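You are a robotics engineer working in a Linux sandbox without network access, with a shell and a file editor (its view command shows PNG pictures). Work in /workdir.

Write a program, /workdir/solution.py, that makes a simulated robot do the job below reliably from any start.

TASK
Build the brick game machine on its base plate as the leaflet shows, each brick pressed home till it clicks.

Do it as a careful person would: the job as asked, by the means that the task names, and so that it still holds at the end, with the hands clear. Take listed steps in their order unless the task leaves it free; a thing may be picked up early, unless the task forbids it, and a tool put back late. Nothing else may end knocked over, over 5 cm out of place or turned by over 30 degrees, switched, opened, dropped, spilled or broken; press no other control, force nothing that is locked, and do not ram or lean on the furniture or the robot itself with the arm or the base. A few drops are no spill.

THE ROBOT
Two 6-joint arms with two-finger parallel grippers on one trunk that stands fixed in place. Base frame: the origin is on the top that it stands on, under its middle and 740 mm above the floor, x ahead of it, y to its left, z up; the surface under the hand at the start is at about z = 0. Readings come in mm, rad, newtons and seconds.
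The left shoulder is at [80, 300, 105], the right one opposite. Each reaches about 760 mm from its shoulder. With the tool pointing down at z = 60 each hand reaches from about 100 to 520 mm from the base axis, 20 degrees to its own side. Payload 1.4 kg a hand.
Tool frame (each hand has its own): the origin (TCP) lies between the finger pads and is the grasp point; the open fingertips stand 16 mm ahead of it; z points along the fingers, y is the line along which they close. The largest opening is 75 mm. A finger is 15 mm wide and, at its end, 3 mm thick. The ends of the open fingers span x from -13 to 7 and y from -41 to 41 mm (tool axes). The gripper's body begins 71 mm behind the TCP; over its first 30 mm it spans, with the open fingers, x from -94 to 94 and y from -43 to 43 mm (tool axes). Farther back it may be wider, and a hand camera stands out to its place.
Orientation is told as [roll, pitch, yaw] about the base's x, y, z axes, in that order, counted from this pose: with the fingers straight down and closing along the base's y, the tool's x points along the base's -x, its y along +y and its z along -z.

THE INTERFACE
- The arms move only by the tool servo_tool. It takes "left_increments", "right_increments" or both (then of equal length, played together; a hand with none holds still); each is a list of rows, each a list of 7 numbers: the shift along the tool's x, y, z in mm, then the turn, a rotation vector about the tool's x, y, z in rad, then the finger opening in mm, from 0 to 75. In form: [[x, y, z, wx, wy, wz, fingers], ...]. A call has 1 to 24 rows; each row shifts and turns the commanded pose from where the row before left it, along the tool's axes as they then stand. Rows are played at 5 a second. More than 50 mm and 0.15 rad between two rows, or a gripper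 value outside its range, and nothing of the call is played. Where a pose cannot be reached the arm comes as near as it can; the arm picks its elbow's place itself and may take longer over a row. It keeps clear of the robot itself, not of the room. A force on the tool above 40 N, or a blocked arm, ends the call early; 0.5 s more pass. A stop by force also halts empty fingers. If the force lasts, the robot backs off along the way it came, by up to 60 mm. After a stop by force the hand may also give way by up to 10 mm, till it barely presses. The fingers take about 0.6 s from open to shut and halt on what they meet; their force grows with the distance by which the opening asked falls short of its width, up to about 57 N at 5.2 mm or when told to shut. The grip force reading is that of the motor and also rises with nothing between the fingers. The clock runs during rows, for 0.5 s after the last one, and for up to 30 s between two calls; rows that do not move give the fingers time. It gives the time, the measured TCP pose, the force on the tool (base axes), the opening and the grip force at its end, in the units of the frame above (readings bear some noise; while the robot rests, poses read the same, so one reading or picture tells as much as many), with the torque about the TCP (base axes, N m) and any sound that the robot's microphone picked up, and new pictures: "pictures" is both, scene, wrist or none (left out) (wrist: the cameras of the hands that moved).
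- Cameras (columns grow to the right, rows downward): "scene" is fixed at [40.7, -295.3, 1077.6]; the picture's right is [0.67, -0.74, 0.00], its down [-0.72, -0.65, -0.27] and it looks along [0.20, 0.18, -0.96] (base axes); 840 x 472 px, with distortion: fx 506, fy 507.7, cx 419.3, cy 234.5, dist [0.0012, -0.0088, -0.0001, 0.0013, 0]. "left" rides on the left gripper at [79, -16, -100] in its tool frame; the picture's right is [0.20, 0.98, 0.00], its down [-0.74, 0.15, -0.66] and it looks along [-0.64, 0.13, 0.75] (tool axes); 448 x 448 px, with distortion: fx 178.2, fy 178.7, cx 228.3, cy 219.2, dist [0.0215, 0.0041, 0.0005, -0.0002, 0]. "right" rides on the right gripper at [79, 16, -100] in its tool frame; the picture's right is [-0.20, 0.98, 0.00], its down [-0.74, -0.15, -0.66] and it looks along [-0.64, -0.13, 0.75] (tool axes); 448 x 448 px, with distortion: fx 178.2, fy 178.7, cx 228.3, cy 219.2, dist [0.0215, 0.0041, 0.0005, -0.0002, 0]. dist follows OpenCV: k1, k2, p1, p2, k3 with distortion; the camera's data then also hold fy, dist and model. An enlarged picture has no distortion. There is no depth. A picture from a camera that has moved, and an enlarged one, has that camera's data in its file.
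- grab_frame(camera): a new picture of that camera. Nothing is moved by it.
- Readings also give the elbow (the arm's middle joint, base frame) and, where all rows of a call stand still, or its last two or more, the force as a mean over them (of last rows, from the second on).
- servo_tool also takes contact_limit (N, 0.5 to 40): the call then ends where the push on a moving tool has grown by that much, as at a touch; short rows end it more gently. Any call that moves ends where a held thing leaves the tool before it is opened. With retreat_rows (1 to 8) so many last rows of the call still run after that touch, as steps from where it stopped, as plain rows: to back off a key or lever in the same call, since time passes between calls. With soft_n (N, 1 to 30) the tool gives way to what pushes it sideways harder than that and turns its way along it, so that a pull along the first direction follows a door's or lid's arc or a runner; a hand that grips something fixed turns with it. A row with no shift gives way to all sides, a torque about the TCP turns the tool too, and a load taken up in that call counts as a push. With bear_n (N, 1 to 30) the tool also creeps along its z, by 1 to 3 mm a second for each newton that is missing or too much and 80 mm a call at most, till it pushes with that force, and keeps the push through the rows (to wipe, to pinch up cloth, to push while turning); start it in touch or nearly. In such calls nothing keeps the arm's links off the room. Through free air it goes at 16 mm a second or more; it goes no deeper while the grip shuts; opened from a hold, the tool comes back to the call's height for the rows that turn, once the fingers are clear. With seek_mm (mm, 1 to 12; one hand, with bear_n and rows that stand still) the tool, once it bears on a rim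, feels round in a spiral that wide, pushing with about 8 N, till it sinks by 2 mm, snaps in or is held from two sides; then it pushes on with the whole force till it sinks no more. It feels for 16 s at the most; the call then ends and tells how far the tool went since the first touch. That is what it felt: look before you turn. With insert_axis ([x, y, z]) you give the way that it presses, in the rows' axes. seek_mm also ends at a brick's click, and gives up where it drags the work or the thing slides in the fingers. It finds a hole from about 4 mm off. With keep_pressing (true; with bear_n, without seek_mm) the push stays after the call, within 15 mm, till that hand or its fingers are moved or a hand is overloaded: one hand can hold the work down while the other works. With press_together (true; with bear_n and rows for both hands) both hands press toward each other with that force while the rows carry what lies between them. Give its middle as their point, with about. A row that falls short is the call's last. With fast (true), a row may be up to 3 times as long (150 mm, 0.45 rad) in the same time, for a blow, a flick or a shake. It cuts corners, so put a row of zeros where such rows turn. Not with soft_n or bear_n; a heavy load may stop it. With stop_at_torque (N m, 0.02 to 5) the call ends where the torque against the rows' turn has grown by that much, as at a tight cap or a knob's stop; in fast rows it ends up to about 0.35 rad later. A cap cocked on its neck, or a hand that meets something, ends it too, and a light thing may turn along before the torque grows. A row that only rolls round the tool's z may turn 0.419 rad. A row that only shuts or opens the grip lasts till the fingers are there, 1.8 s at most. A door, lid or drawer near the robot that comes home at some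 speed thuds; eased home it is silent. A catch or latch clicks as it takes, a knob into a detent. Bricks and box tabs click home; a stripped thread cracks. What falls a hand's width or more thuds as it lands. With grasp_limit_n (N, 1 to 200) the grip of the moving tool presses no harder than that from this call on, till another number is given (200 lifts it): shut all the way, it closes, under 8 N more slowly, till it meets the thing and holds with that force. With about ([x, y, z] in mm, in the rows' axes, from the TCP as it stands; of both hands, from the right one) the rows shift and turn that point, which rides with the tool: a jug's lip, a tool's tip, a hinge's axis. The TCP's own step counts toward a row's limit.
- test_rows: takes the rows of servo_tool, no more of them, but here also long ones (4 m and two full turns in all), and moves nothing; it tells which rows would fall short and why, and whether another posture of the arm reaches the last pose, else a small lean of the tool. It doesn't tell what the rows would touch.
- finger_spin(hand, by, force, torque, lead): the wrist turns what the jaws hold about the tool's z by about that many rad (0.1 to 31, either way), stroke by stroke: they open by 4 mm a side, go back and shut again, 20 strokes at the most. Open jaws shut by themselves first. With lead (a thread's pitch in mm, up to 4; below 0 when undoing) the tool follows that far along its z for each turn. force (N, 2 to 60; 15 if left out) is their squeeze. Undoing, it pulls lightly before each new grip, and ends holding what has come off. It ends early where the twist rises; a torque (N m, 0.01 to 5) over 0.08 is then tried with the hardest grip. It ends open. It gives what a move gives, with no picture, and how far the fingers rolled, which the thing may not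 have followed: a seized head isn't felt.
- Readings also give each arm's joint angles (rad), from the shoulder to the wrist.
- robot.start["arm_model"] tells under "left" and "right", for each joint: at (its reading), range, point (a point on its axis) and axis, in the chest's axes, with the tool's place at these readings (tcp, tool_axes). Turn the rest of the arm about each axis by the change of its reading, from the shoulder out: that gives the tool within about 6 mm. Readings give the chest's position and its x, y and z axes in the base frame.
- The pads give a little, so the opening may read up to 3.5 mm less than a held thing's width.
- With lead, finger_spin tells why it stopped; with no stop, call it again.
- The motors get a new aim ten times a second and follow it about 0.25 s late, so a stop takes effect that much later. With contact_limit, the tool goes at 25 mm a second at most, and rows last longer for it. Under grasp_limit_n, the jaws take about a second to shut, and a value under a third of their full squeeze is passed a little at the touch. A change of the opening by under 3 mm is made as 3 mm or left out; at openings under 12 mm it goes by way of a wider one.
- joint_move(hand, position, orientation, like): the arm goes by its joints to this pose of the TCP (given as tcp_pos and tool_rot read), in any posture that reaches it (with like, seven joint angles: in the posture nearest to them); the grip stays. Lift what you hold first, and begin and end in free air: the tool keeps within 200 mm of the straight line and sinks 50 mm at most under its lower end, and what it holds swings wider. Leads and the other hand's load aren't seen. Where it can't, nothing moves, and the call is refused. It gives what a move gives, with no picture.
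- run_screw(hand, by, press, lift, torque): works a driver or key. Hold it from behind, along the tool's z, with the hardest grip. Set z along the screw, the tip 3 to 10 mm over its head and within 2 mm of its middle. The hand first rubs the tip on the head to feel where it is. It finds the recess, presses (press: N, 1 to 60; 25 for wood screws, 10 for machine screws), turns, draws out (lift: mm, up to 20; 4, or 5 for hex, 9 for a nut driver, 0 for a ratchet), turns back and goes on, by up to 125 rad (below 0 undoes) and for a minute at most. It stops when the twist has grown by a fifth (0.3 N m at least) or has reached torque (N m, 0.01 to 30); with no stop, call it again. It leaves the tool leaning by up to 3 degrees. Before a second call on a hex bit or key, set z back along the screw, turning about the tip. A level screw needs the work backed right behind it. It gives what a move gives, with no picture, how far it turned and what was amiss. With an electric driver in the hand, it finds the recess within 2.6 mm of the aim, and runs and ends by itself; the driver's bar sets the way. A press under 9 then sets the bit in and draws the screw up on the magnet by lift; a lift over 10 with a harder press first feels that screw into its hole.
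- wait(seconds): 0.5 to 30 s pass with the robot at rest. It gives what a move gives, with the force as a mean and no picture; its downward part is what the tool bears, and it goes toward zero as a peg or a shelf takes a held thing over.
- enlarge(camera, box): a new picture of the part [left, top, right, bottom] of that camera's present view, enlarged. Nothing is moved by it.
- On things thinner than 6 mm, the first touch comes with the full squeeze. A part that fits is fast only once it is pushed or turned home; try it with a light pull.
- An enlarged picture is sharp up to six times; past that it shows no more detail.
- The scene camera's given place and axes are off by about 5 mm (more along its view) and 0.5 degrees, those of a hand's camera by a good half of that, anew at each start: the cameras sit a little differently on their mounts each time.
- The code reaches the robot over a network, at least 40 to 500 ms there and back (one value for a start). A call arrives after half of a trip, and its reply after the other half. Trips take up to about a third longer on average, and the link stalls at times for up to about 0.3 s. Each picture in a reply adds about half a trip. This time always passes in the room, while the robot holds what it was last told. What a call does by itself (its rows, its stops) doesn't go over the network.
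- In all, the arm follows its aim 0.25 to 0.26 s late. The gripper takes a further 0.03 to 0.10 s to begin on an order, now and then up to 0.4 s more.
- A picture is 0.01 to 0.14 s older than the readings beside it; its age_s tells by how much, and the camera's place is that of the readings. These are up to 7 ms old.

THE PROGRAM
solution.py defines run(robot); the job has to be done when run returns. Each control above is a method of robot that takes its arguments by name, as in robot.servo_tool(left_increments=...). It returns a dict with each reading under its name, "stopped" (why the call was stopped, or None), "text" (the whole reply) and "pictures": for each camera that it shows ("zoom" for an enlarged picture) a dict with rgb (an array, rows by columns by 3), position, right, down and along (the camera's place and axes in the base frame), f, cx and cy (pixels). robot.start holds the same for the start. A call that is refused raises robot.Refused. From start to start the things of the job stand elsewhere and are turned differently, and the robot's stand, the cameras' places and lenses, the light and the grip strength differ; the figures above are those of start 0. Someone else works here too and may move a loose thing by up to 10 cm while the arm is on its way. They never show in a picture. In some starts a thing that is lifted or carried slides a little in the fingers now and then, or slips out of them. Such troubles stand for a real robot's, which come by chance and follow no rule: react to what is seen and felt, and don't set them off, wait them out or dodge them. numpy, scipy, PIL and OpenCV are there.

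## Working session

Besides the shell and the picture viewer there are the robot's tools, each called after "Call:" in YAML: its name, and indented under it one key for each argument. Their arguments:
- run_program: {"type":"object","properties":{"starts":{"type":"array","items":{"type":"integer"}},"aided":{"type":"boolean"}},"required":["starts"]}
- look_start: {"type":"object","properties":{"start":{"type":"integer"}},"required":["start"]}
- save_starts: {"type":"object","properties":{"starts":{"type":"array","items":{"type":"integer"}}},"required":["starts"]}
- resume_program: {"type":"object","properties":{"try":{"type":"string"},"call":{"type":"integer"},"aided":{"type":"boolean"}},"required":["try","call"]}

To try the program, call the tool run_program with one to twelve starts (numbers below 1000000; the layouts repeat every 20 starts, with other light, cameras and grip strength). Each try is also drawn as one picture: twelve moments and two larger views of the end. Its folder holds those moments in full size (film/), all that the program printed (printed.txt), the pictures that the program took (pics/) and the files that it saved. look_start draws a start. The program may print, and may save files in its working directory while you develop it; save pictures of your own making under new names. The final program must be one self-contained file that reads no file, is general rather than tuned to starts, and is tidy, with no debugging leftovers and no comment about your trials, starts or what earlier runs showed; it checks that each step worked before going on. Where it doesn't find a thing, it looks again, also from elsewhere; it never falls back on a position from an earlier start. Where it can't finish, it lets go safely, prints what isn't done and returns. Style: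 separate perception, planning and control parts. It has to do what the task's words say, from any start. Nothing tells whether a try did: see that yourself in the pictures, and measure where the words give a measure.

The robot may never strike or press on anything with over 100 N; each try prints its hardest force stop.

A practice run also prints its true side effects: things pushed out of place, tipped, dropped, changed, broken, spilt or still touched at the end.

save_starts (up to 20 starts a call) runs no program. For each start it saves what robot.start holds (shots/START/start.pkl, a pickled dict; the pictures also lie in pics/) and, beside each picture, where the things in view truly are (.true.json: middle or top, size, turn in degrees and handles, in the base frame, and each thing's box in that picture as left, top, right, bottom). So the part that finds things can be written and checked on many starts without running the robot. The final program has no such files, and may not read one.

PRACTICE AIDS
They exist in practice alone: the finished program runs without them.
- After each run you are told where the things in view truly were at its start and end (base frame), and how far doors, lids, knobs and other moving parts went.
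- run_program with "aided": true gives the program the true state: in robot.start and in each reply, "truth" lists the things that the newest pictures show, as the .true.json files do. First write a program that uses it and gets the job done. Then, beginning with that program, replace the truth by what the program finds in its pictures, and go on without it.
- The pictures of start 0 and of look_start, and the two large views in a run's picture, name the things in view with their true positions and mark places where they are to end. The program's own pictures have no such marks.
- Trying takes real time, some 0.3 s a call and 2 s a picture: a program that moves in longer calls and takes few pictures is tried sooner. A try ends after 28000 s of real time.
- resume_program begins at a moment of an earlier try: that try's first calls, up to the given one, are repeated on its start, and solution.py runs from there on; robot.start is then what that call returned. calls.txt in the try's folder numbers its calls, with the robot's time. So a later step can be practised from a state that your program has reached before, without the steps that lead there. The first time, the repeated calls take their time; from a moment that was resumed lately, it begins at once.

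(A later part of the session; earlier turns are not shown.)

```bash
cd /workdir && cat src/35_find.py src/36_calibrate.py src/37_track.py
```

```text
# =============================================================================
# Perception: finding the board and the things on the table
# =============================================================================

def chroma(picture):
    """Logarithms of brightness, of red over green and of blue over green."""
    red, green, blue = np.log(picture.smooth + 8).transpose(2, 0, 1)
    return green, red - green, blue - green


def morph(mask, operation, width):
    if width > 25:
        small = cv2.resize(np.float32(mask), None, fx=0.5, fy=0.5, interpolation=cv2.INTER_AREA) > 0.4
        return cv2.resize(np.float32(morph(small, operation, width / 2)), mask.shape[::-1]) > 0.5
    disc = cv2.getStructuringElement(cv2.MORPH_ELLIPSE, (max(3, int(width) | 1),) * 2)
    return cv2.morphologyEx(mask.astype(np.uint8), operation, disc) > 0


def colour_masks(picture, hidden, scale):
    """Where each colour shows. Neutral pieces stand out from table and board by their shade or their studs."""
    light, red, blue = chroma(picture)
    tint = red + 0.52 * blue - 0.045
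    tint -= np.median(np.append(tint[np.abs(tint) < 0.14], 0))
    yellow = (blue < -0.62) & (red < 0.75)
    rosy = (tint > 0.13) & ~morph(yellow, cv2.MORPH_DILATE, 2 * scale)
    purple = morph(morph(rosy & (blue > 0.45 * red), cv2.MORPH_OPEN, 3), cv2.MORPH_DILATE, 30 * scale)
    purple &= rosy & ((red < 0.75) | (blue > 0.45 * red))
    masks = {"purple": purple, "red": rosy & ~purple, "teal": (tint < -0.13) & (red < 0.05), "yellow": yellow}
    masks = {colour: morph(morph(mask, cv2.MORPH_OPEN, 3), cv2.MORPH_CLOSE, 6 * scale) for colour, mask in masks.items()}
    vivid = np.any(list(masks.values()), 0)
    rough = cv2.morphologyEx(light, cv2.MORPH_GRADIENT, np.ones((max(3, int(2 * scale)),) * 2)) > 0.16
    bright = light > np.percentile(light, 50)
    dimness = np.median(light[bright]) - light
    cool = red - blue < np.percentile((red - blue)[bright], 85) - 0.22
    free = ~morph(vivid, cv2.MORPH_DILATE, 4 * scale) & ~hidden
    for colour, shade in (("black", dimness > 1.05), ("white", False), ("grey", cool & (dimness > 0.2))):
        solid = morph(morph((rough | shade) & free, cv2.MORPH_CLOSE, 12 * scale), cv2.MORPH_OPEN, 8 * scale)
        masks[colour] = morph(solid, cv2.MORPH_ERODE, 2 * scale) & ~vivid
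    masks["grey"] = morph(morph(masks["grey"], cv2.MORPH_CLOSE, 20 * scale), cv2.MORPH_OPEN, 14 * scale)
    return masks


def find_board(pictures, cell=3.0):
    """The place of the board's rectangle where the colour turns warmest across its edges."""
    corner = np.array([0.0, -900.0])
    grid = np.moveaxis(np.mgrid[0:700 / cell, 0:1800 / cell], 0, -1) * cell + corner
    grid = np.dstack([grid, np.full(grid.shape[:2], BOARD_HEIGHT)])
    votes = np.zeros(grid.shape[:2], np.float32)
    for picture in pictures:
        light, red, blue = chroma(picture)
        plain = (light > np.median(light) - 0.4) & (np.abs(red + 0.52 * blue) < 0.2) & (blue > -0.55)
        pixels = picture.project(apply(inverse(picture.frame), grid))
        weight = np.float32(picture.contains(pixels) & (sample(np.float32(plain), pixels) > 0.5))
        warmth = sample(red - blue, pixels) * weight
        votes += warmth - weight * cv2.blur(warmth, (11, 11)) / (cv2.blur(weight, (11, 11)) + 1e-6)
    shape = np.pad(np.ones(np.round(BOARD_SIZE / cell).astype(int), np.float32), 6)
    match = cv2.matchTemplate(votes, shape - cv2.blur(shape, (11, 11)), cv2.TM_CCORR)
    low = corner + (np.array(np.unravel_index(match.argmax(), match.shape)) + 5.5) * cell
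    return Board(low, low + BOARD_SIZE)


class Finder:
    """Finds things in a picture: patches of colour suggest poses, and the edges decide among them."""

    def __init__(self, picture, board, obstacles=()):
        self.picture, self.board, self.to_camera = picture, board, inverse(picture.frame)
        coarse = np.moveaxis(np.mgrid[2:picture.size[1]:4, 2:picture.size[0]:4][::-1], 0, -1)
        ground = apply(self.to_camera, picture.on_level(coarse.reshape(-1, 2), 0))
        screens = picture.screens + [solid.moved(self.to_camera) for solid in obstacles]
        shadows = [solid.blocks(ground, ORIGIN, 2) for solid in screens]
        self.screens = [solid for solid, shadow in zip(screens, shadows) if shadow.any()]
        hidden = np.any(shadows, 0) | (norm(ground) > 700)
        self.hidden = cv2.resize(np.uint8(hidden).reshape(coarse.shape[:2]), picture.size) > 0
        self.masks = colour_masks(picture, self.hidden, self.scale(picture.on_level(picture.size / 2, BOARD_HEIGHT)))

    def scale(self, point):
        return self.picture.f / np.clip(apply(self.to_camera, point)[2], 60, 600)

    def pixels(self, frame, points):
        return self.picture.project(apply(self.to_camera @ frame, points))

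    def silhouette(self, thing, margin=0):
        image = np.zeros(self.hidden.shape, np.uint8)
        for corners in thing.shape.lumps:
            cv2.fillConvexPoly(image, cv2.convexHull(np.int32(self.pixels(thing.frame, corners) * 4)), 1, shift=2)
        return morph(image, cv2.MORPH_DILATE, 2 * margin * self.scale(thing.centre)) if margin else image > 0

    def mask(self, shape):
        return np.any([self.masks[part.kind.colour] for part in shape.parts], 0) & ~self.hidden

    def find(self, shapes, about=None):
        """All things of these shapes, which share their colours; about limits the heading."""
        left, found = self.mask(shapes[0]), []
        while True:
            count, labels, stats, _ = cv2.connectedComponentsWithStats(np.uint8(morph(left, cv2.MORPH_OPEN, 5)))
            if count == 1:
                return found
            index = 1 + stats[1:, cv2.CC_STAT_AREA].argmax()
            patch = labels == index
            thing = self._identify(shapes, patch, about)
            if thing and self.silhouette(thing).sum() < 0.7 * patch.sum():
                thing = self._identify(shapes, patch & self.silhouette(thing, 5), about) or thing
                thing.score -= 0.15 * self._cut_off(patch)
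            if thing is None:
                left &= ~patch
            else:
                found.append(thing)
                left &= ~self.silhouette(thing, 2.5)

    def _cut_off(self, patch):
        return np.pad(self.hidden[1:-1, 1:-1], 1, constant_values=True)[morph(patch, cv2.MORPH_DILATE, 3)].any()

    def _guesses(self, shapes, middle, about):
        """Ways that a thing may rest with its centre at the pixel."""
        for shape in shapes:
            supports = self.board.supports(self.picture.on_level(middle, 15)) if self.board else [(BOARD_HEIGHT, ORIGIN)]
            for rest, (level, lean) in itertools.product(shape.rests, supports):
                place = shift(self.picture.on_level(middle, level + rest.height)) @ turn(lean)
                for angle in rest.headings if about is None else about + np.arange(-0.7, 0.75, 0.1):
                    yield shape, rest, level, place @ turn(Z * angle) @ rest.frame

    def _ranked(self, shapes, patch, middle, about):
        """The guesses, each slid to where it covers the patch best; the best of each sort comes first."""
        shrink = min(1.0, 28 / np.sqrt(patch.sum()))
        left, top, width, height = cv2.boundingRect(np.uint8(patch))
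        border = 30 if self._cut_off(patch) else 7
        origin = np.array([left, top]) * shrink - border
        worth = cv2.warpAffine(np.float32(np.where(patch, 1, self.hidden - 1.0)), np.c_[np.eye(2) * shrink, -origin],
                               (int(width * shrink) + 2 * border, int(height * shrink) + 2 * border))
        best = {}
        for shape, rest, level, frame in self._guesses(shapes, middle, about):
            hull = cv2.convexHull(np.float32(self.pixels(frame, shape.extremes) * shrink))[:, 0]
            size = np.ptp(hull, axis=0).astype(int)[::-1] + 2
            if (size > worth.shape).any():
                continue
            stencil = cv2.fillConvexPoly(np.zeros(size, np.float32), np.int32((hull - hull.min(0)) * 4), 1, shift=2)
            _, gain, _, at = cv2.minMaxLoc(cv2.matchTemplate(worth, stencil, cv2.TM_CCORR))
            centre = apply(frame, shape.centre)
            slid = self.picture.on_level(middle + (at + origin - hull.min(0)) / shrink, centre[2])
            sort = shape, id(rest), level, rest.headings[-1] > 4 and frame[1, 0] + frame[1, 2] > 0
            if gain > best.get(sort, (0,))[0]:
                best[sort] = gain, shape, rest, level, shift(slid - centre) @ frame
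        ranked = sorted(best.values(), key=lambda entry: -entry[0] * (1 - entry[2].rarity))
        return [entry[1:] for entry in ranked[:8] if entry[0] > 0.75 * ranked[0][0]]

    def _identify(self, shapes, patch, about):
        spots = self.picture.on_level(np.argwhere(patch)[:, ::-1], 15)
        areas = apply(self.to_camera, spots)[:, 2] ** 3 / self.picture.f ** 2 / self.picture.frame[2, 3]
        place = areas @ spots / areas.sum()
        if not 110 < areas.sum() < 60000 or place[0] < 0 or self.board and self.board.before_leaflet(place) < 0:
            return None
        things = []
        for shape, rest, level, frame in self._ranked(shapes, patch, self.pixels(pose(), place), about):
            tilt = 0.05 if self.board is None else 0.12 if 0 < level < BOARD_HEIGHT else 0.012
            covariance = spread([3, 3, 2 if self.board else 12], [tilt, tilt, 0.1], shape.centre, frame[:3, :3].T)
            fit = Fitter(self.picture, shape.outline, self.screens).fit(self.to_camera @ frame, covariance, 2)
            thing = Thing(shape, self.picture.frame @ fit.frame)
            inside, around = self.silhouette(thing), self.silhouette(thing, 5)
            overlap = (inside & patch).sum() / max(1, ((inside | patch & around) & ~self.hidden).sum())
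            in_view = self.picture.contains(self.pixels(thing.frame, shape.extremes)).mean()
            in_view *= 1 - (around & self.hidden).sum() / max(1, around.sum())
            off_rest = norm((thing.frame - frame)[2] @ np.c_[np.eye(4, 3) * 0.5 / (tilt + 0.05), [*shape.centre / 5, 1 / 5]])
            studs = 0.15 * (fit.rim_score - 0.7) * (rest.rarity == 0)
            thing.score = (overlap + fit.score) / 2 + studs - rest.rarity - 0.04 * off_rest ** 2 * bool(self.board)
            thing.notes = overlap, fit.score, fit.rim_score, in_view, level
            if overlap > 0.45 and fit.score > 0.3 and self._shade_suits(shape.kind.colour, inside, around):
                things.append((thing, 1 - in_view))
        thing, unseen = max(things, key=lambda entry: entry[0].score - 0.1 * entry[1], default=(None, 0))
        if thing:
            thing.score -= unseen * (0.3 if thing.kind is BASE_PLATE else 0.7)
        return thing

    def _shade_suits(self, colour, inside, around):
        light = self.picture.smooth[..., 1]
        return colour != "white" or np.percentile(light[inside], 75) > 0.75 * np.median(light[around & ~inside])


# =============================================================================
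# Perception: calibration from the fingertips and from things seen in several views
# =============================================================================

def mount_from_fingertips(view):
    """The camera's true pose on the tool, and how well the fingertips were matched."""
    mount = view.calibration.mount
    fit = Fitter(view.picture(), Outline.of_fingertips(view.opening)).fit(
        inverse(mount), spread([3, 3, 7], 0.004, TIP * Z, mount[:3, :3]))
    return inverse(fit.frame), fit.score


class Sighting:
    """A thing in one view. It is kept in the camera's axes, so it follows a new calibration."""

    def __init__(self, view, thing):
        self.view, self.shape, self.score = view, thing.shape, thing.score
        self.seen = inverse(view.camera) @ thing.frame

    @property
    def thing(self):
        return Thing(self.shape, self.view.camera @ self.seen, self.score)


def group_sightings(sightings, reach):
    """The sightings of each thing, the best one first."""
    groups = []
    for sighting in sorted(sightings, key=lambda sighting: -sighting.score):
        thing = sighting.thing
        match = min(groups, key=lambda group: norm(group[0].thing.centre - thing.centre), default=None)
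        if match and match[0].thing.coincides(thing, reach) and all(s.view is not sighting.view for s in match):
            match.append(sighting)
        else:
            groups.append([sighting])
    return groups


def calibrate(calibrations, plate_sightings, groups=()):
    """Sets joint offsets and camera mounts so that all views agree on a level base plate and on the pieces' tops."""
    plate = plate_sightings[0].thing.frame
    plate = pose(rot(Z * heading(plate)), [*plate[:2, 3], BOARD_HEIGHT])
    quarters = [turn(Z * np.pi / 2 * np.round((heading(plate) - heading(s.thing.frame)) * 2 / np.pi))
                for s in plate_sightings]
    groups = [group for group in groups if len(group) > 1]
    views = {s.view for s in itertools.chain(plate_sightings, *groups)}

    def adopt(values):
        for calibration, own in zip(calibrations, values[3:].reshape(-1, 12)):
            calibration.adjust(own)
        return twisted(plate, np.array([values[0], values[1], 0, 0, 0, values[2] / 100]))

    def misfit(values):
        level = adopt(values)
        cameras = {view: view.camera for view in views}
        errors = [twist_between(level, cameras[s.view] @ s.seen @ quarter) / np.repeat([0.7, 0.004], 3)
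                  for s, quarter in zip(plate_sightings, quarters)]
        for group in groups:
            tops = np.array([apply(cameras[s.view] @ s.seen, s.shape.kind.height * Z) for s in group])
            rays = unit(tops - [cameras[s.view][:3, 3] for s in group])
            weights = (np.eye(3) - 0.8 * rays[:, None] * rays[..., None]).reshape(-1, 3) / 1.2
            weighted = np.einsum("ij,ij->i", weights, np.repeat(tops, 3, 0))
            errors.append(weights @ np.linalg.solve(weights.T @ weights, weights.T @ weighted) - weighted)
        return np.concatenate([*errors, values[3:]])

    values = least_squares(misfit, np.zeros(3 + 12 * len(calibrations)), method="lm", max_nfev=90).x
    return adopt(least_squares(misfit, values, loss="cauchy", f_scale=2.5, max_nfev=12).x)


# =============================================================================
# Perception: keeping track of things
# =============================================================================

SURE = 0.7


def pieces_in(view, board, obstacles, kinds=KIT):
    """The loose pieces in a view that have the colour of one of the kinds."""
    finder = Finder(view.picture(), board, obstacles)
    one_of_each_colour = {kind.colour: kind for kind in kinds}.values()
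    return [thing for kind in one_of_each_colour for thing in finder.find(lookalikes(kind))]


def equal_poses(kind, frame):
    count = min(kind.symmetry, 16)
    return [frame @ turn(Z * 2 * np.pi * index / count) for index in range(count)]


def nearest_equal(kind, frame, like):
    """The pose that looks the same as the given one and is turned most like the other."""
    angle = heading(inverse(frame) @ like)
    return frame @ turn(Z * (angle - wrap(angle, 2 * np.pi / kind.symmetry) * (kind.form != "round")))


def refit(picture, thing, covariance, in_front=()):
    """The thing as the picture shows it near its last pose; other things may screen it."""
    to_camera = inverse(picture.frame)
    screens = picture.screens + [Solid(other.extremes).moved(to_camera) for other in in_front]
    fit = Fitter(picture, thing.shape.outline, screens).fit(to_camera @ thing.frame, covariance)
    frame = picture.frame @ fit.frame
    return Thing(thing.shape, nearest_equal(thing.kind, frame, thing.frame), fit.score)
```

```bash
cd /workdir && cat src/50_space.py src/55_grasps.py
```

```text
# =============================================================================
# Planning: free space, routes and viewpoints
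# =============================================================================

PARKED = np.array([0, -0.25, 1.6, 1.4, np.pi / 2, 0])
HIGHEST_PIECE = 40.0
LEAST_WIDTH = 430.0
LEAST_SLACK = 0.07
HARDEST_PRESS = 34.0
SURVEY_BOXES = [(left, 0, left + 216, 216) for left in (0, 116, 232)]


def pressing_aim(chain, q, point, force):
    """The joint aims that make a point of the tool press straight down."""
    return q - chain.jacobian(q, point)[2] * force / JOINT_STIFFNESS


def table_cells(side, near, far):
    """Places in front of the robot that lie between near and far to one side."""
    cells = np.array([(x, side * y, 10.0) for x in range(50, 560, 20) for y in np.arange(near, far, 20)]).reshape(-1, 3)
    feet = (cells[:, 0] < 125) & (np.abs(np.abs(cells[:, 1]) - 300) < 115)
    return cells[~feet & (norm(cells) > 85)]


@functools.cache
def hand_balls(opening, side):
    """Balls (x, y, z, radius) in the tool frame that cover fingers, gripper, camera and wrist."""
    levels, backs, thicknesses = np.array(FINGER_SECTIONS)[::-1].T
    balls = []
    for z in (16, 13, 9, 4, -2, -9, -18, -29, -42, -52):
        back, thickness = np.interp(z, levels, backs), np.interp(z, levels, thicknesses)
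        balls += [(x, way * (opening / 2 + y), z, (TIP - z) / 20)
                  for x in np.linspace(back, 6.5, 3 if z > 0 else 6) for y in (0, thickness) for way in (-1, 1)]
    balls += [(x, y, z, 12) for x in (-86, -58, -30, -2) for y in (-36, -12, 12, 36) for z in (-70, -95)]
    balls += [(-44, 0, z, radius) for z, radius in ((-125, 36), (-166, 46), (-205, 46))]
    balls += [(85, -16 * side, -107, 19), (55, -12 * side, -120, 12), (25, -8 * side, -130, 14)]
    return np.array(balls, float)


def link_balls(chain, q):
    """Balls that cover elbow and forearm; the forearm's tube starts beside the elbow's axis."""
    (_, shoulder, elbow, wrist, *_), axes, _ = chain.skeleton(q)
    corner = wrist - rot(-axes[1] * chain.crook) @ (wrist - elbow) * np.cos(chain.crook)
    return np.c_[[(shoulder + 2 * elbow) / 3, elbow, *np.linspace(corner, wrist, 5)], [42, 55, 48, 38, 38, 38, 50]]


def link_block(start, end, across, radius):
    along = unit(end - start)
    return block(pose(np.c_[np.cross(across, along), across, along], start),
                 [-radius, -radius, 0], [radius, radius, norm(end - start)])


def arm_blocks(chain, q):
    """Upper arm, forearm and hand."""
    points, axes, tool = chain.skeleton(q)
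    return [link_block(points[1], points[2], axes[1], 40), link_block(points[2], points[3], axes[1], 40),
            block(tool, [-100, -70, -260], [105, 70, 20])]


def stand_blocks(arms):
    """The camera pole and the arms' feet."""
    blocks = [block(pose(), [-52, -52, 0], [52, 52, 45]), block(pose(), [-150, -40, 0], [35, 40, 900])]
    for arm in arms:
        foot = shift(arm.chain.base * (X + Y))
        blocks += [block(foot, [-38, -102, 0], [38, 102, 10]), block(foot, [-38, -38, 0], [38, 38, 60]),
                   block(foot, [-52, -52, 60], [56, 52, 140])]
    return blocks


def room_blocks(world, arms):
    """Table, board, the robot's feet, and bounds that keep the hands off the leaflet and the walls."""
    far = 2000
    blocks = stand_blocks(arms)
    if world.board is None:
        blocks.append(block(pose(), [-far] * 3, [far, far, HIGHEST_PIECE]))
        back, right, left = 480, -LEAST_WIDTH, LEAST_WIDTH
    else:
        blocks += [block(pose(), [-far] * 3, [far, far, 0]),
                   block(pose(), [*world.board.low, -far], [*world.board.high, BOARD_HEIGHT])]
        back = world.board.high[0] + 30
        right, left = min(world.board.low[1] - 60, -LEAST_WIDTH), max(world.board.high[1] + 60, LEAST_WIDTH)
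    leaflet = shift(back * X) @ turn(0.25 * Y)
    return blocks + [block(leaflet, [0, -far, 0], [far] * 3), block(pose(), [-far, left, 0], [far] * 3),
                     block(pose(), [-far] * 3, [far, right, far])]


class Blocks:
    """Boxes, stacked for quick measuring."""

    def __init__(self, blocks):
        frames = np.array([frame for frame, _ in blocks])
        self.axes, self.halves = frames[:, :3, :3], np.array([half for _, half in blocks])[:, None]
        self.middles = frames[:, None, :3, 3] @ self.axes

    def distances(self, points):
        beyond = np.abs(points @ self.axes - self.middles) - self.halves
        outside = np.maximum(beyond, 0)
        deepest = np.maximum(np.maximum(beyond[..., 0], beyond[..., 1]), beyond[..., 2])
        return (np.sqrt(np.einsum("bni,bni->bn", outside, outside)) + np.minimum(deepest, 0)).min(0)

    def clearance(self, frame, balls):
        return (self.distances(apply(frame, balls[:, :3])) - balls[:, 3]).min()


class Space:
    """The room that one arm has among the given things, which are widened by a margin."""

    def __init__(self, arm, arms, world, things, margin=0.0):
        self.arm = arm
        blocks = room_blocks(world, arms) + [each for thing in things for each in thing.blocks]
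        blocks = [(frame, half + margin * (1 - np.abs(frame[2, :3]))) for frame, half in blocks]
        for other in arms:
            if other is not arm:
                blocks += arm_blocks(other.chain, PARKED)
        self.blocks = Blocks(blocks)

    def posture(self, tool, slack=LEAST_SLACK):
        q = self.arm.calibration.solve(tool)
        return q if self.arm.chain.slack(q) >= slack else None

    def clearance(self, q, opening, load=np.zeros((0, 3))):
        """The least gap around the hand and the points of its load."""
        balls = np.r_[hand_balls(round(opening), self.arm.side), np.c_[load, np.zeros(len(load))]]
        tool = self.arm.calibration.tool(q)
        own = Blocks(arm_blocks(self.arm.chain, q)[:1]).clearance(self.arm.chain.forward(q), balls)
        return min(self.blocks.clearance(tool, balls), self.blocks.clearance(pose(), link_balls(self.arm.chain, q)), own)

    def route(self, start, goal, opening, load=np.zeros((0, 3))):
        """Postures that lead from start to goal, over things or drawn back where need be."""
        def detours(q):
            lifted = [q + lift * np.array([0, -1, 0.3, 0, 0, 0]) for lift in (0.12, 0.3)]
            drawn_back = np.r_[q[0], PARKED[1:5], q[5]]
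            return [[], lifted[:1], lifted[1:], [drawn_back], [lifted[0], drawn_back]]

        def travel(path):
            return np.r_[0, np.cumsum(norm(np.diff(path, axis=0) * [350, 350, 300, 220, 170, 100]))]

        def shortfall(path):
            marks = travel(path)
            for gone in np.arange(8, marks[-1], 16):
                q = np.array([np.interp(gone, marks, column) for column in path.T])
                wanted = min(22, first + 0.15 * gone, last + 0.15 * (marks[-1] - gone)) - 2
                yield wanted - self.clearance(q, opening, load)

        first, last = (self.clearance(q, opening, load) for q in (start, goal))
        paths = [np.array([start, *out, *back[::-1], goal]) for out in detours(start) for back in detours(goal)]
        for path in sorted(paths, key=lambda path: travel(path)[-1]):
            if all(missing <= 0 for missing in shortfall(path)):
                return list(path[1:])
        return list(min(paths, key=lambda path: sum(max(missing, 0) for missing in shortfall(path)))[1:])

    def viewpoints(self, centre, distance, asides=(0, 0.55, -0.55)):
        """Postures that show a point in the free half of the hand's picture, the steepest view first."""
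        mount = self.arm.calibration.mount
        bearing = np.arctan2(*(centre - self.arm.chain.base)[1::-1])
        tools = [tool_pose(ORIGIN, bearing, lean, sway) @ turn(Z * roll) for lean in np.arange(-1.0, 0.45, 0.2)
                 for sway in np.arange(-0.6, 0.65, 0.2) for roll in np.arange(-2.4, 2.5, 0.6)]
        for aside in asides:
            sight = mount[:3, :3] @ unit(np.array([aside, -0.52, 1]))
            for tool in sorted(tools, key=lambda tool: tool[2, :3] @ sight):
                tool[:3, 3] = centre - tool[:3, :3] @ (mount[:3, 3] + distance * sight)
                q = self.posture(tool) if tool[2, :3] @ sight < -0.5 else None
                if q is not None and self.clearance(q, FULL_OPENING) > 20:
                    yield q

    def cover(self, cells, variant=0):
        """Few postures, each with a box of the hand's picture, that together show the cells from above."""
        arm, lens, random = self.arm, Picture(self.arm.lens, pose()), np.random.default_rng(variant)
        room = Solid(box([-58, -58, 0], [58, 58, 140])).moved(shift(arm.chain.base * (X + Y)))
        fingers = [solid.moved(inverse(arm.calibration.mount)) for solid in finger_solids(FULL_OPENING, 2)]
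        shots = []
        for q in random.uniform([-1.3, -0.7, 1.0, 1.2, 0.8, -1.9], [1.7, 0.4, 2.1, 1.45, 2.35, 1.9], (1800, 6)):
            if arm.chain.forward(q)[2, 3] < 110 or self.clearance(q, FULL_OPENING) < 20:
                continue
            camera = arm.calibration.tool(q) @ arm.calibration.mount
            seen, eye = apply(inverse(camera), cells), camera[:3, 3]
            good = (norm(seen) < 450) & (eye[2] > 0.72 * norm(seen)) & ~room.blocks(cells, eye, 0)
            for finger in fingers:
                good &= ~finger.blocks(seen, ORIGIN, 12)
            pixels, margin = lens.project(seen), 36 * lens.f / np.maximum(seen[:, 2:], 1)
            shots += [(q, area, good & ((pixels - margin > area[:2]) & (pixels + margin < area[2:])).all(1))
                      for area in SURVEY_BOXES]
        shown, chosen = np.array([shot[2] for shot in shots]), []
        while shown.sum(1).max() > 1:
            best = shown.sum(1).argmax()
            chosen.append(shots[best][:2])
            shown = shown[:, ~shown[best]]
        return sorted(chosen, key=lambda shot: (shot[0][5] > 0, shot[0][0] * np.sign(shot[0][5])))

    def diverse_viewpoints(self, centre, count, distances):
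        """Views of a point from postures that differ as much as they can, the steepest view first."""
        options = []
        for distance in distances:
            if len(options) < 5 * count:
                options += itertools.islice(self.viewpoints(centre, distance, (-0.2, 0.2)), 50 * count)
        options, chosen = np.array(options), options[:1]
        while len(chosen) < min(count, len(options)):
            chosen.append(options[norm((options[:, None] - chosen) * [2, 2, 2, 2, 2, 1]).min(1).argmax()])
        return chosen

    def release_pose(self, held, opening, spots):
        """The tool's pose that lays the held piece on the first spot it can, tipped as little as need be."""
        for spot, tip in itertools.product(spots, sorted(np.arange(-0.4, 0.41, 0.1), key=abs)):
            tool = spot @ inverse(held.frame) @ shift(held.centre) @ turn(tip * Y) @ shift(-held.centre)
            tool[2, 3] += apply(spot, held.shape.extremes)[:, 2].min() - apply(tool, held.extremes)[:, 2].min()
            q = self.posture(tool, 0.05)
            if q is not None and self.posture(shift(30 * Z) @ tool, 0.05) is not None and self.clearance(q, opening) > -2:
                return tool
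        return None

    def fingertip_pose(self, point, along):
        """The tool's pose to press down on a point of a row of studs with the shut fingers, or None."""
        options = []
        for yaw, pitch, roll in itertools.product(np.arange(4) * np.pi / 2, np.arange(-0.8, 0.65, 0.2), (0, -0.4, 0.4)):
            tool = tool_pose(ORIGIN, along + yaw, pitch, roll)
            tip = np.array([np.clip(-30 * pitch, FINGER_SECTIONS[0][1], 6.5), 0, TIP])
            tool[:3, 3] = point - apply(tool, tip)
            q, above = self.posture(tool), self.posture(shift(20 * Z) @ tool)
            if q is None or above is None or self.arm.chain.slack(pressing_aim(self.arm.chain, q, tip, HARDEST_PRESS)) < 0.03:
                continue
            if self.clearance(self.arm.calibration.solve(shift(4 * Z) @ tool), 0) > 2:
                options.append((norm(self.arm.chain.jacobian(q, tip)[2, 3:]) + 60 * (yaw % np.pi > 1) + 50 * abs(pitch), tool))
        return min(options, key=lambda option: option[0], default=(0, None))[1]


# =============================================================================
# Planning: grasps, and the way of each piece from the table to its place
# =============================================================================

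STANDOFF = 42.0
SET_DOWN_COST = 6.0


@dataclass(eq=False)
class Grasp:
    tool: np.ndarray  # in the piece's frame
    width: float
    facing: int       # the side of the piece that the camera is on
    pitch: float      # lean of the tool about the line along which the fingers close
    on_studs: bool = False

    @property
    def opening(self):
        """For the approach. A grasp of the studs begins with the fingertips on the piece's top."""
        return self.width + 4.4 if self.on_studs else min(FULL_OPENING, self.width + 14)

    @property
    def release(self):
        return self.width + (2.5 if self.on_studs else 6)


def facings(kind):
    """Index, yaw and gripped width for each side that a piece can be taken from."""
    count = 16 if kind.form == "round" else 4
    for index in range(count):
        if index % 2 or kind.form != "slope":
            yield index, 2 * np.pi * index / count, 2 * kind.half[1 - index % 2]


def tip_corners(tool):
    return apply(tool, [(x, 0, TIP) for x in (FINGER_SECTIONS[0][1], 6.5)])


def engaged_studs(part):
    """The studs that the part is pressed onto, in its own frame."""
    studs = apply(inverse(part.frame), np.concatenate([apply(other.frame, other.kind.studs) for other in LEAFLET]))
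    return studs[(np.abs(studs) < [*part.kind.half, 1]).all(1)]


@functools.cache
def building_grasps(part):
    """Grasps from above whose pads lie over the middle of the studs that take the part."""
    kind, load = part.kind, engaged_studs(part).mean(0)
    grasps = []
    for (facing, yaw, width), pitch in itertools.product(facings(kind), np.arange(-0.9, 0.5, 0.15)):
        holds = [(width, 5, 8.5, False) if kind.height == BRICK_HEIGHT else (width, 2, 1.5, False)]
        if len(kind.studs) == 2 and facing % 2 and abs(pitch) < 0.35:
            holds.append((PITCH + 2 * STUD_RADIUS, 1.5, kind.height + 0.6, True))
        for gripped, pad, lowest, on_studs in holds:
            tool = tool_pose(load, yaw, pitch) @ shift([-0.5, 0, pad - TIP])
            tool[2, 3] += lowest - tip_corners(tool)[:, 2].min()
            grasps.append(Grasp(tool, gripped, facing, pitch, on_studs))
    return grasps


@functools.cache
def moving_grasps(kind):
    """Grasps from all around, with the fingertips short of the faces that the piece may lie on."""
    inner = Solid(box([*-kind.half, 0], [*kind.half, kind.height])).planes
    inner[:, 3] += np.where(np.abs(inner[:, 2]) > 0.5, 1.0 if kind.height == PLATE_HEIGHT else 6.0, 4.0)
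    grasps = []
    for (facing, yaw, width), pitch in itertools.product(facings(kind), np.radians(np.arange(-180, 180, 10))):
        tool = tool_pose(kind.centre, yaw, pitch) @ shift([-0.5, 0, 4 - TIP])
        ahead = inner[inner[:, :3] @ tool[:3, 2] > 0.3]
        excess = (tip_corners(tool) @ ahead[:, :3].T + ahead[:, 3]) / (ahead[:, :3] @ tool[:3, 2])
        grasps.append(Grasp(tool @ shift(-Z * max(0, excess.max())), width, facing, pitch))
    return grasps


def away_from_neighbours(part, others):
    """The level way, in the model's axes, that leads from the part away from those beside it."""
    def blocked(way):
        points = apply(part.frame, part.kind.studs * (X + Y) + PLATE_HEIGHT / 4 * Z) + way * PITCH * 0.6
        return any((other.kind.solid.distance(apply(inverse(other.frame), points)) < 0).any() for other in others)

    return sum((-way for way in (X, Y, -X, -Y) if blocked(way)), ORIGIN)


def free_places(arms, world, without=None):
    """Level places with room around them: one that both arms reach, and one before each arm."""
    things = [thing for thing in world.things if thing is not without]
    places = np.concatenate([table_cells(side, 0, 380) for side in HANDS.values()])
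    places[:, 2] = world.board.height(places)
    places = places[(np.abs(world.board.inside(places)) > 52) & (places[:, 0] < world.board.high[0])]
    room = Blocks([each for thing in things for each in thing.blocks] + stand_blocks(arms)).distances(places)
    merit = np.minimum(room, 85) + 0.4 * np.minimum(norm(places - world.model.frame[:3, 3]), 190) - 1000 * (room < 45)
    strain = [0.3 * np.maximum(np.abs(norm(places - arm.chain.base) - 340) - 60, 0) for arm in arms]
    return places[sorted({(merit - each).argmax() for each in (np.max(strain, 0), *strain)})]


def spots_at(places, rests):
    return [shift(place + rest.height * Z) @ turn(Z * angle) @ rest.frame
            for rest in rests for place in places for angle in np.arange(12) * np.pi / 6]


def spots_as_held(arms, world, arm):
    """Where the piece in this arm's hand could be laid, the least change of posture first."""
    def change(spot):
        q = arm.calibration.solve(spot @ inverse(arm.held.frame))
        return np.inf if q is None else norm(q - arm.q) + 3 * (1 - spot[2, 2])

    return sorted(spots_at(free_places(arms, world), arm.held.shape.all_rests), key=change)


@dataclass
class Move:
    """Take a piece, then build it in or, if a spot is given, set it down there."""
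    cost: float
    piece: Thing
    arm: object
    grasp: Grasp
    spot: np.ndarray = None


class Planner:
    """Plans for one part of the leaflet in the world as it now stands."""

    def __init__(self, arms, world, part, handicaps):
        self.arms, self.world, self.part, self.kind, self.handicaps = arms, world, part, part.kind, handicaps
        self.exact = {arm: Space(arm, arms, world, world.things) for arm in arms}
        self.building_cost = functools.cache(self._building_cost)

    def seat(self, arm, tool_in_piece, release, lenient=False):
        """Cost and pose of the best of the equal ways to seat a piece that is held like this."""
        slack = LEAST_SLACK - 0.03 * lenient
        space, load = self.exact[arm], engaged_studs(self.part).mean(0)
        best = np.inf, None
        for target in equal_poses(self.kind, self.part.frame):
            tool = self.world.model.frame @ target @ tool_in_piece
            point = apply(inverse(target @ tool_in_piece) @ self.part.frame, load)
            off_load = norm((apply(tool, point) - apply(tool, (TIP - 4) * Z))[:2])
            q = space.posture(tool, slack)
            if off_load > 6.5 or q is None or space.posture(shift(30 * Z) @ tool, slack) is None:
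                continue
            aim = pressing_aim(arm.chain, q, point, HARDEST_PRESS)
            gap = space.clearance(q, release)
            if arm.chain.slack(aim) > slack - 0.04 and gap > -0.9 * lenient:
                cost = (norm(arm.chain.jacobian(q, point)[2, 3:]) / 60) ** 2 + 2 / (1 + gap) + off_load / 4
                best = min(best, (cost + 0.15 / arm.chain.slack(q), target), key=lambda option: option[0])
        return best

    def _building_cost(self, arm, grasp):
        return self.seat(arm, grasp.tool, grasp.release)[0] + 3 * grasp.on_studs + (grasp.width > 40)

    def _holds(self, spaces, frame, grasps):
        """The cost of each arm and grasp that can take a piece lying at this pose."""
        costs = {}
        for space, grasp in itertools.product(spaces, grasps):
            tool = frame @ grasp.tool
            if tool[2, 2] > -0.5 or abs(tool[2, 1]) > 0.47 or grasp.on_studs and frame[2, 2] < 0.995:
                continue
            if self.kind.form == "round" and abs(tool[2, 1]) > 0.2:
                continue
            q, above = space.posture(tool), space.posture(shift(STANDOFF * Z) @ tool)
            if q is None or above is None or space.clearance(q, grasp.opening) < -3:
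                continue
            gap = space.clearance(space.arm.calibration.solve(shift(3 * Z) @ tool), grasp.opening)
            if gap > 0.5 and space.clearance(above, grasp.opening) > 3:
                costs[space.arm, grasp] = (4 * (1 + tool[2, 2]) + 6 / (1 + gap) + 0.1 / space.arm.chain.slack(q)
                                           + self.handicaps[space.arm, grasp.facing])
        return costs

    def _direct(self, spaces, piece):
        holds = self._holds(spaces, piece.frame, building_grasps(self.part))
        moves = [Move(cost + self.building_cost(*hold), piece, *hold) for hold, cost in holds.items()]
        return min(moves, key=lambda move: move.cost, default=Move(np.inf, piece, None, None))

    def _by_way_of_table(self, spaces, piece, limit):
        """The first move of the cheapest series that sets the piece down, up to three times, until it can be built in."""
        def link(source, target):
            options = [(cost + other_cost + 20 * wrap(grasp.pitch - other.pitch) ** 2, arm, grasp)
                       for (arm, grasp), cost in source.items() for (other_arm, other), other_cost in target.items()
                       if arm is other_arm and grasp.facing == other.facing and abs(wrap(grasp.pitch - other.pitch)) < 0.36]
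            return min(options, key=lambda option: option[0], default=(np.inf, None, None))

        def first_move(holds, goals):
            moves = [Move(cost + to_go + SET_DOWN_COST, piece, arm, grasp, spot)
                     for to_go, spot, there in goals for cost, arm, grasp in [link(holds, there)]]
            return min(moves, key=lambda move: move.cost, default=Move(np.inf, piece, None, None))

        places, grasps = free_places(self.arms, self.world, piece), moving_grasps(self.kind)
        start = self._holds(spaces, piece.frame, grasps)
        goals = [(self._direct(spaces, Thing(piece.shape, spot)).cost, spot) for spot in spots_at(places, piece.shape.rests[:1])]
        goals = [(cost, spot, self._holds(spaces, spot, grasps)) for cost, spot in goals if cost < limit]
        best = first_move(start, goals)
        if start and best.cost == limit == np.inf:
            stops = [(spot, self._holds(spaces, spot, grasps)) for spot in spots_at(places, piece.shape.all_rests)]
            for _ in range(2):
                if best.cost == np.inf:
                    goals = [(first_move(holds, goals).cost, spot, holds) for spot, holds in stops]
                    best = first_move(start, goals)
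        return best

    def next_move(self):
        """The best move with any of the pieces of the part's kind, or None."""
        spaces = {piece: [Space(arm, self.arms, self.world, [t for t in self.world.things if t is not piece], 2.0)
                          for arm in self.arms] for piece in self.world.pieces if piece.kind is self.kind}
        moves = sorted((self._direct(spaces[piece], piece) for piece in spaces), key=lambda move: move.cost)
        for move in moves:
            if move.cost > SET_DOWN_COST + 7:
                detour = self._by_way_of_table(spaces[move.piece], move.piece, move.cost - SET_DOWN_COST)
                move = min(move, detour, key=lambda option: option.cost)
            if move.cost < np.inf:
                return move
        return None


def best_heading(arms, world):
    """The base plate's pose, of its four equal ones, in which the parts are easiest to seat."""
    def effort(frame):
        total = 0
        for count, part in enumerate(LEAFLET[1:], 1):
            planner = Planner(arms, World(world.board, Thing(model_shape(count), frame)), part, None)
            grasps = [grasp for grasp in building_grasps(part) if grasp.facing < 4 and -0.7 < grasp.pitch < 0.2]
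            costs = [min(planner.building_cost(arm, grasp) for grasp in grasps) for arm in arms]
            total += min(*costs, 100) + 0.3 * min(max(costs), 10)
        return total - 8 * frame[0, 1]

    return min(equal_poses(BASE_PLATE, world.model.frame), key=effort)
```

```bash
cd /workdir && cat src/60_arm.py src/65_station.py
```

```text
# =============================================================================
# Control: one soft arm with its gripper and camera
# =============================================================================

class Setback(Exception):
    """A step did not work and may be tried anew."""


class ModelMoved(Setback):
    """The model has to be found again first."""


class Arm:
    """Drives the joints through their friction: each one moves only when its aim is a band ahead of it."""

    BAND = np.array([7, 25, 21, 22, 18, 18]) * 1e-3
    STICTION = np.array([[6, 18, 12, 7, 7, 0], [6, 3, 8, 7, 8, 0]]) * 1e-3
    PULSE_GAIN = np.array([0.45, 0.8, 0.6, 0.55, 0.45, 0.55])
    PULSE_SCATTER = np.array([1.2, 4.0, 3.0, 2.0, 1.2, 1.2]) * 1e-3
    SHOULDER = np.eye(6)[1]

    def __init__(self, robot, hand):
        self.robot, self.hand, self.side = robot, hand, HANDS[hand]
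        self.chain = Chain(robot.start["arm_model"][hand], np.round(robot.start["chest position"]), self.side)
        self.lens = robot.start["pictures"][hand]
        self.sounds = []
        self._read(robot.start)
        self.aim = self.q.copy()
        self.push = np.zeros(6)
        self.bands, self.stiction = np.array([self.BAND] * 2), self.STICTION.copy()
        self.fingers = FULL_OPENING
        self.held, self.held_width = None, 0.0
        self.given_mount = inverse(self.chain.forward(self.q)) @ camera_frame(self.lens)
        self.calibration = Calibration(self.chain, self.given_mount)

    def _read(self, reply):
        self.reply = reply
        angles = np.array(reply[f"{self.hand}_joint angles"])[MOVING_JOINTS]
        implied = self.chain.solve(tool_pose(reply[f"{self.hand}_tcp_pos"], *reply[f"{self.hand}_tool_rot"][::-1]))
        agree = implied is not None and np.abs(implied - angles).max() < 0.01
        self.q = (angles + implied) / 2 if agree else angles
        self.opening = reply[f"{self.hand}_gripper_width"]
        self.force = np.array(reply[f"{self.hand}_contact_force"])
        self.sounds += (reply.get("heard") or "").replace(",", " ").split()

    @property
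    def tool(self):
        return self.calibration.tool(self.q, self.push)

    def posture(self, tool):
        q = self.calibration.solve(tool)
        if self.chain.slack(q) < 0.025:
            raise Setback(f"the {self.hand} arm does not reach")
        return q

    def play(self, aims, step=45.0):
        """Sends joint aims, one to a row unless they lie more than a step apart."""
        aims = self._paced(np.clip(aims, *(self.chain.limits + [0.012, -0.012]).T), step)
        for first in range(0, len(aims), 24):
            poses = [self.chain.forward(q) for q in [self.aim, *aims[first:first + 24]]]
            rows = [[*twist_between(a, b).tolist(), float(self.fingers)] for a, b in zip(poses, poses[1:])]
            self._read(self.robot.servo_tool(**{f"{self.hand}_increments": rows}))
            self.aim = np.array(aims[first:first + 24][-1])
            if self.reply["stopped"]:
                self.aim = self.q.copy()
                raise Setback(f"the {self.hand} arm was stopped: {self.reply['stopped']}")
            if f"{self.hand} hand out of reach" in self.reply["text"]:
                self._reset_aim()
                raise Setback(f"the {self.hand} arm fell short of its aim")

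    def _reset_aim(self):
        self.aim = self.q.copy()
        self._read(self.robot.joint_move(hand=self.hand, position=self.reply[f"{self.hand}_tcp_pos"],
                                         orientation=self.reply[f"{self.hand}_tool_rot"]))

    def _paced(self, aims, step):
        """The aims with as many between them as keeps each row within the step."""
        result, last = [], self.aim
        for aim in aims:
            for count in itertools.count(1):
                between = np.linspace(last, aim, count + 1)
                poses = [self.chain.forward(q) for q in between]
                twists = np.array([twist_between(a, b) for a, b in zip(poses, poses[1:])])
                if norm(twists[:, :3]).max() <= step and norm(twists[:, 3:]).max() <= 0.14:
                    break
            result += list(between[1:])
            last = aim
        return result

    def lead(self, change):
        """How far the aims have to be ahead of joints that are to change by so much."""
        return np.clip(change / 0.004, -1, 1) * np.where(change > 0, self.bands[1], self.bands[0])

    def follow(self, path):
        """Takes the joints briskly along a path."""
        changes = np.diff([self.q, *path], axis=0)
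        aims = [q + 0.85 * self.lead(change) for q, change in zip(path, changes)]
        self.push = np.where(np.abs(changes[-1]) > 0.004, np.sign(changes[-1]), self.push)
        self.play(aims + aims[-1:] * 2)

    def slide(self, tool):
        """Takes the tool gently along a straight line, and learns from how far each joint trails."""
        start, step = self.tool, twist_between(self.tool, tool)
        shares = np.linspace(0, 1, int(norm(step[:3]) / 25) + 2)[1:]
        path = [self.q] + [self.posture(twisted(start, step * share)) for share in shares]
        changes = np.diff(path, axis=0)
        self.push = np.where(np.abs(changes[-1]) > 0.004, np.sign(changes[-1]), self.push)
        self.play([self.q + 0.9 * self.lead(changes[0])])
        aims = [q + self.lead(change) for q, change in zip(path[1:], changes)]
        self.play(aims + aims[-1:], 12.0)
        entries = (changes[-1] > 0).astype(int), range(6)
        trail = np.clip(np.sign(changes[-1]) * (self.aim - self.q), 0.2 * self.BAND, 1.9 * self.BAND)
        self.bands[entries] += 0.4 * (trail - self.bands[entries]) * (np.abs(changes[-1]) > 0.015)

    def misalignment(self, carried, target, tolerance, hover=0.0):
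        """How far a frame that rides on the tool is from its target, and how the joints change that, in tolerances.

        With a hover, the frame is to wait that high, where the shoulder alone will bring it down onto the target.
        """
        now, jacobian = self.tool @ carried, self.chain.jacobian(self.q, carried[:3, 3])
        error = np.r_[target[:3, 3] - now[:3, 3], rotvec(target[:3, :3] @ now[:3, :3].T)]
        landing = np.eye(6)
        if hover:
            landing[[0, 1, 3, 4, 5], 2] = -jacobian[[0, 1, 3, 4, 5], 1] / jacobian[2, 1]
        return (landing @ error + hover * np.eye(6)[2]) / tolerance, landing @ jacobian / tolerance[:, None]

    def nudge(self, error, effect):
        """Mends a misalignment by a brief pulse on those joints that add the least scatter."""
        def plan(joints):
            change = np.zeros(6)
            change[list(joints)] = np.linalg.lstsq(effect[:, joints], error, rcond=None)[0]
            left, scatter = error - effect @ change, np.hypot(self.PULSE_SCATTER, 0.25 * change) * (change != 0)
            return not within_tolerance(left, 0.8), left @ left + ((effect * scatter) ** 2).sum(), change

        choices = (joints for count in range(1, 7) for joints in itertools.combinations(range(6), count))
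        change = min(map(plan, choices), key=lambda option: option[:2])[2]
        start, way, size = self.q, np.sign(change), np.abs(change)
        entries = (way > 0).astype(int), range(6)
        pulse = self.bands[entries] + self.stiction[entries] + np.minimum(size / self.PULSE_GAIN, size + 0.009)
        self.play([start + way * pulse, start + change], 49.0)
        self.push = np.where(way != 0, way, self.push)
        lacking = way * (start + change - self.q) / self.PULSE_GAIN
        self.stiction[entries] += np.clip(lacking * 0.7 / (1 + size / 0.01), -0.005, 0.005)
        self.stiction = np.clip(self.stiction, self.STICTION - 0.012, self.STICTION + 0.016)

    def align(self, carried, target, tolerance, hover=0.0, tries=8):
        for _ in range(tries):
            error, effect = self.misalignment(carried, target, tolerance, hover)
            if within_tolerance(error):
                break
            self.nudge(error, effect)

    def swing(self, point, height):
        """Brings a point of the tool to a height by the shoulder, while friction holds the other joints."""
        start, slope = self.q, self.chain.jacobian(self.q, point)[2, 1]
        way = self.push[1] = 1 if apply(self.tool, point)[2] > height else -1
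        for extra in (0, 0.005, 0.01):
            to_go = (height - apply(self.tool, point)[2]) / slope
            if extra and way * to_go * -slope < 1.0:
                break
            taut = self.q[1] - start[1] + way * (self.bands[int(way > 0), 1] + extra)
            self.play(start + np.outer(taut + np.linspace(0, to_go, 3), self.SHOULDER), 12.0)

    def press(self, point, force, tilt=ORIGIN):
        """Presses a point of the tool straight down, and rocks the tool about it by the tilt."""
        rocking = np.linalg.solve(self.chain.jacobian(self.q, point), np.r_[ORIGIN, tilt])
        aim = pressing_aim(self.chain, self.q, point, force - 1.5 * (1 - self.SHOULDER))
        self.play(np.linspace(self.aim, aim + rocking + self.lead(rocking if tilt.any() else self.SHOULDER), 4)[1:])

    def relax(self):
        self.play(np.linspace(self.aim, self.q + 0.7 * self.lead(-self.SHOULDER), 3)[1:])

    def grip(self, opening):
        self.fingers = opening
        self.play([self.aim] * 2)

    def take(self, area):
        """A view of an area of the hand's picture, once the arm is at rest."""
        for _ in range(3):
            data = self.robot.enlarge(camera=self.hand, box=list(area))["pictures"]["zoom"]
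            view = View(data, self.calibration, self.q, self.push.copy(), self.opening)
            moved = twist_between(self.chain.forward(self.q) @ self.given_mount, camera_frame(data))
            if norm(moved[:3]) < 2 and norm(moved[3:]) < 0.013:
                break
            self.play([self.aim])
        return view

    def look(self, points, margin=12.0):
        """A view that shows the given points of the base frame."""
        seen = apply(inverse(self.tool @ self.calibration.mount), points)
        flat = seen[:, :2] / np.maximum(seen[:, 2:], 30)
        flat *= 1 + self.lens["dist"][0] * (flat ** 2).sum(1, keepdims=True)
        size = np.array(self.lens["rgb"].shape[1::-1])
        pixels = np.clip(flat * self.lens["f"] + [self.lens["cx"], self.lens["cy"]], 0, size)
        side = int(np.clip(np.ptp(pixels, axis=0).max() + 2 * margin, size.min() / 5, size.min()))
        left, top = np.clip((pixels.min(0) + pixels.max(0) - side) / 2, 0, size - side).astype(int).tolist()
        return self.take([left, top, left + side, top + side])


def tolerances(across, height, tilt, yaw):
    return np.array([across, across, height, tilt, tilt, yaw])


def within_tolerance(error, factor=1.0):
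    return max(norm(error[:2]), abs(error[2]), norm(error[3:5]), abs(error[5])) < factor


# =============================================================================
# Control: taking the arms about the table and looking around
# =============================================================================

class Station:
    """Both arms and what they know of the table. One arm works while the other is parked."""

    def __init__(self, robot):
        self.arms = [Arm(robot, hand) for hand in HANDS]
        self.world = World()
        self.scans = itertools.count()

    def space(self, arm, without=None):
        return Space(arm, self.arms, self.world, [thing for thing in self.world.things if thing is not without])

    def obstacles(self, with_model=True):
        return solids(stand_blocks(self.arms) + (self.world.model.blocks if with_model else []))

    def working_arm_first(self):
        return sorted(self.arms, key=lambda arm: -norm(arm.q - PARKED))

    def _go(self, arm, q):
        load = arm.held.extremes if arm.held else np.zeros((0, 3))
        arm.follow(self.space(arm).route(arm.q, q, max(arm.opening, arm.fingers), load))

    def park(self, arm):
        if np.abs(arm.q - PARKED).max() > 0.08:
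            self._go(arm, PARKED)

    def travel(self, arm, q):
        for other in self.arms:
            if other is not arm:
                self.park(other)
        self._go(arm, q)

    def measure_mount(self, arm):
        """Finds how the camera sits on the hand, against backgrounds until one shows the fingertips well."""
        results = []
        for x, y in ((330, 260), (300, 190), (380, 200), (270, 280)):
            self.travel(arm, arm.posture(tool_pose([x, arm.side * y, 110])))
            tips = np.concatenate([solid.corners for solid in finger_solids(FULL_OPENING, 1)])
            results.append(mount_from_fingertips(arm.look(apply(arm.tool, tips), 20)))
            if results[-1][1] > 0.5:
                break
        arm.calibration.set_mount(max(results, key=lambda result: result[1])[0])

    def scan(self, near, far):
        """Views of the table between near and far to each arm's side; no far means past the board's end."""
        views, board = [], self.world.board
        for arm in self.working_arm_first():
            cells = table_cells(arm.side, near, far or max(arm.side * board.low[1], arm.side * board.high[1]) + 70)
            arm.fingers = FULL_OPENING
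            for q, area in self.space(arm).cover(cells, next(self.scans)) if len(cells) else ():
                self.travel(arm, q)
                views.append(arm.take(area))
        return views

    def overviews(self, centre, radius, arms=None):
        """Views of the surroundings of a point, one after the other and each from elsewhere."""
        around = centre + ring(8) * radius
        for arm in arms or sorted(self.arms, key=lambda arm: norm(arm.chain.base - centre)):
            for q in self.space(arm).diverse_viewpoints(centre, 3, (240, 300, 380)):
                if not arm.held:
                    arm.fingers = FULL_OPENING
                self.travel(arm, q)
                yield arm.look(around)

    def _plate_sightings(self, plate):
        sightings = []
        for arm in self.working_arm_first():
            for q in sorted(self.space(arm).diverse_viewpoints(plate.centre, 6, (200, 260, 320, 380)), key=lambda q: q[5]):
                self.travel(arm, q)
                view = arm.look(plate.extremes, 25)
                found = Finder(view.picture(), None, self.obstacles(False)).find([plate.shape])
                sightings += [Sighting(view, thing) for thing in found if thing.score > SURE]
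        return sightings

    def _piece_sightings(self, views, least_score, kinds=KIT):
        obstacles = self.obstacles()
        return group_sightings([Sighting(view, thing) for view in views
                                for thing in pieces_in(view, self.world.board, obstacles, kinds)
                                if thing.score > least_score], 35)

    def survey(self):
        """Calibrates arms and cameras, and finds base plate, board and pieces."""
        world, calibrations = self.world, [arm.calibration for arm in self.arms]
        for arm in self.arms:
            self.measure_mount(arm)
        views = self.scan(-100, 390)
        plates = [thing for view in views
                  for thing in Finder(view.picture(), None, self.obstacles(False)).find([model_shape(1)])]
        for plate in sorted(plates, key=lambda thing: -thing.score)[:3]:
            sightings = self._plate_sightings(plate)
            if len(sightings) >= 5:
                break
        else:
            raise Setback("the base plate was not found")
        world.model = Thing(model_shape(1), calibrate(calibrations, sightings))
        world.board = find_board(view.picture() for view in views)
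        views += self.scan(400, None)
        world.model.frame = calibrate(calibrations, sightings, self._piece_sightings(views, 0.65))
        world.board = find_board(view.picture() for view in views)
        world.pieces = [group[0].thing for group in self._piece_sightings(views, SURE - 0.02)]

    def look_around(self, centre, kind, arms=None):
        """Takes stock of the pieces near a point, from more sides as long as none of the kind shows."""
        for view in self.overviews(centre, 130, arms):
            found = [group[0].thing for group in self._piece_sightings([view], SURE - 0.02)]
            self.world.renew(found)
            if any(thing.kind is kind and norm(thing.centre - centre) < 130 for thing in found):
                return

    def search_table(self, kind):
        """Looks over the whole table for a piece of this kind, then more closely at whatever may be one."""
        likely = [group[0].thing for group in self._piece_sightings(self.scan(-100, None), 0.4, [kind])]
        self.world.renew([thing for thing in likely if thing.score > SURE])
        for thing in sorted(likely, key=lambda thing: thing.kind.look != kind.look)[:6]:
            if not any(piece.kind is kind for piece in self.world.pieces):
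                self.look_around(thing.centre, kind)

    def find_model(self, arms=None):
        """Finds the model anew, as it may have been moved."""
        model = self.world.model
        for view in self.overviews(model.centre, 150, arms):
            held = [Solid(apply(arm.tool, arm.held.extremes)) for arm in self.arms if arm.held]
            finder = Finder(view.picture(), self.world.board, self.obstacles(False) + held)
            best = max(finder.find([model.shape], heading(model.frame)), key=lambda thing: thing.score, default=None)
            if best and best.score > 0.62:
                model.frame = best.frame
                return
        raise Setback("the model was not found")
```

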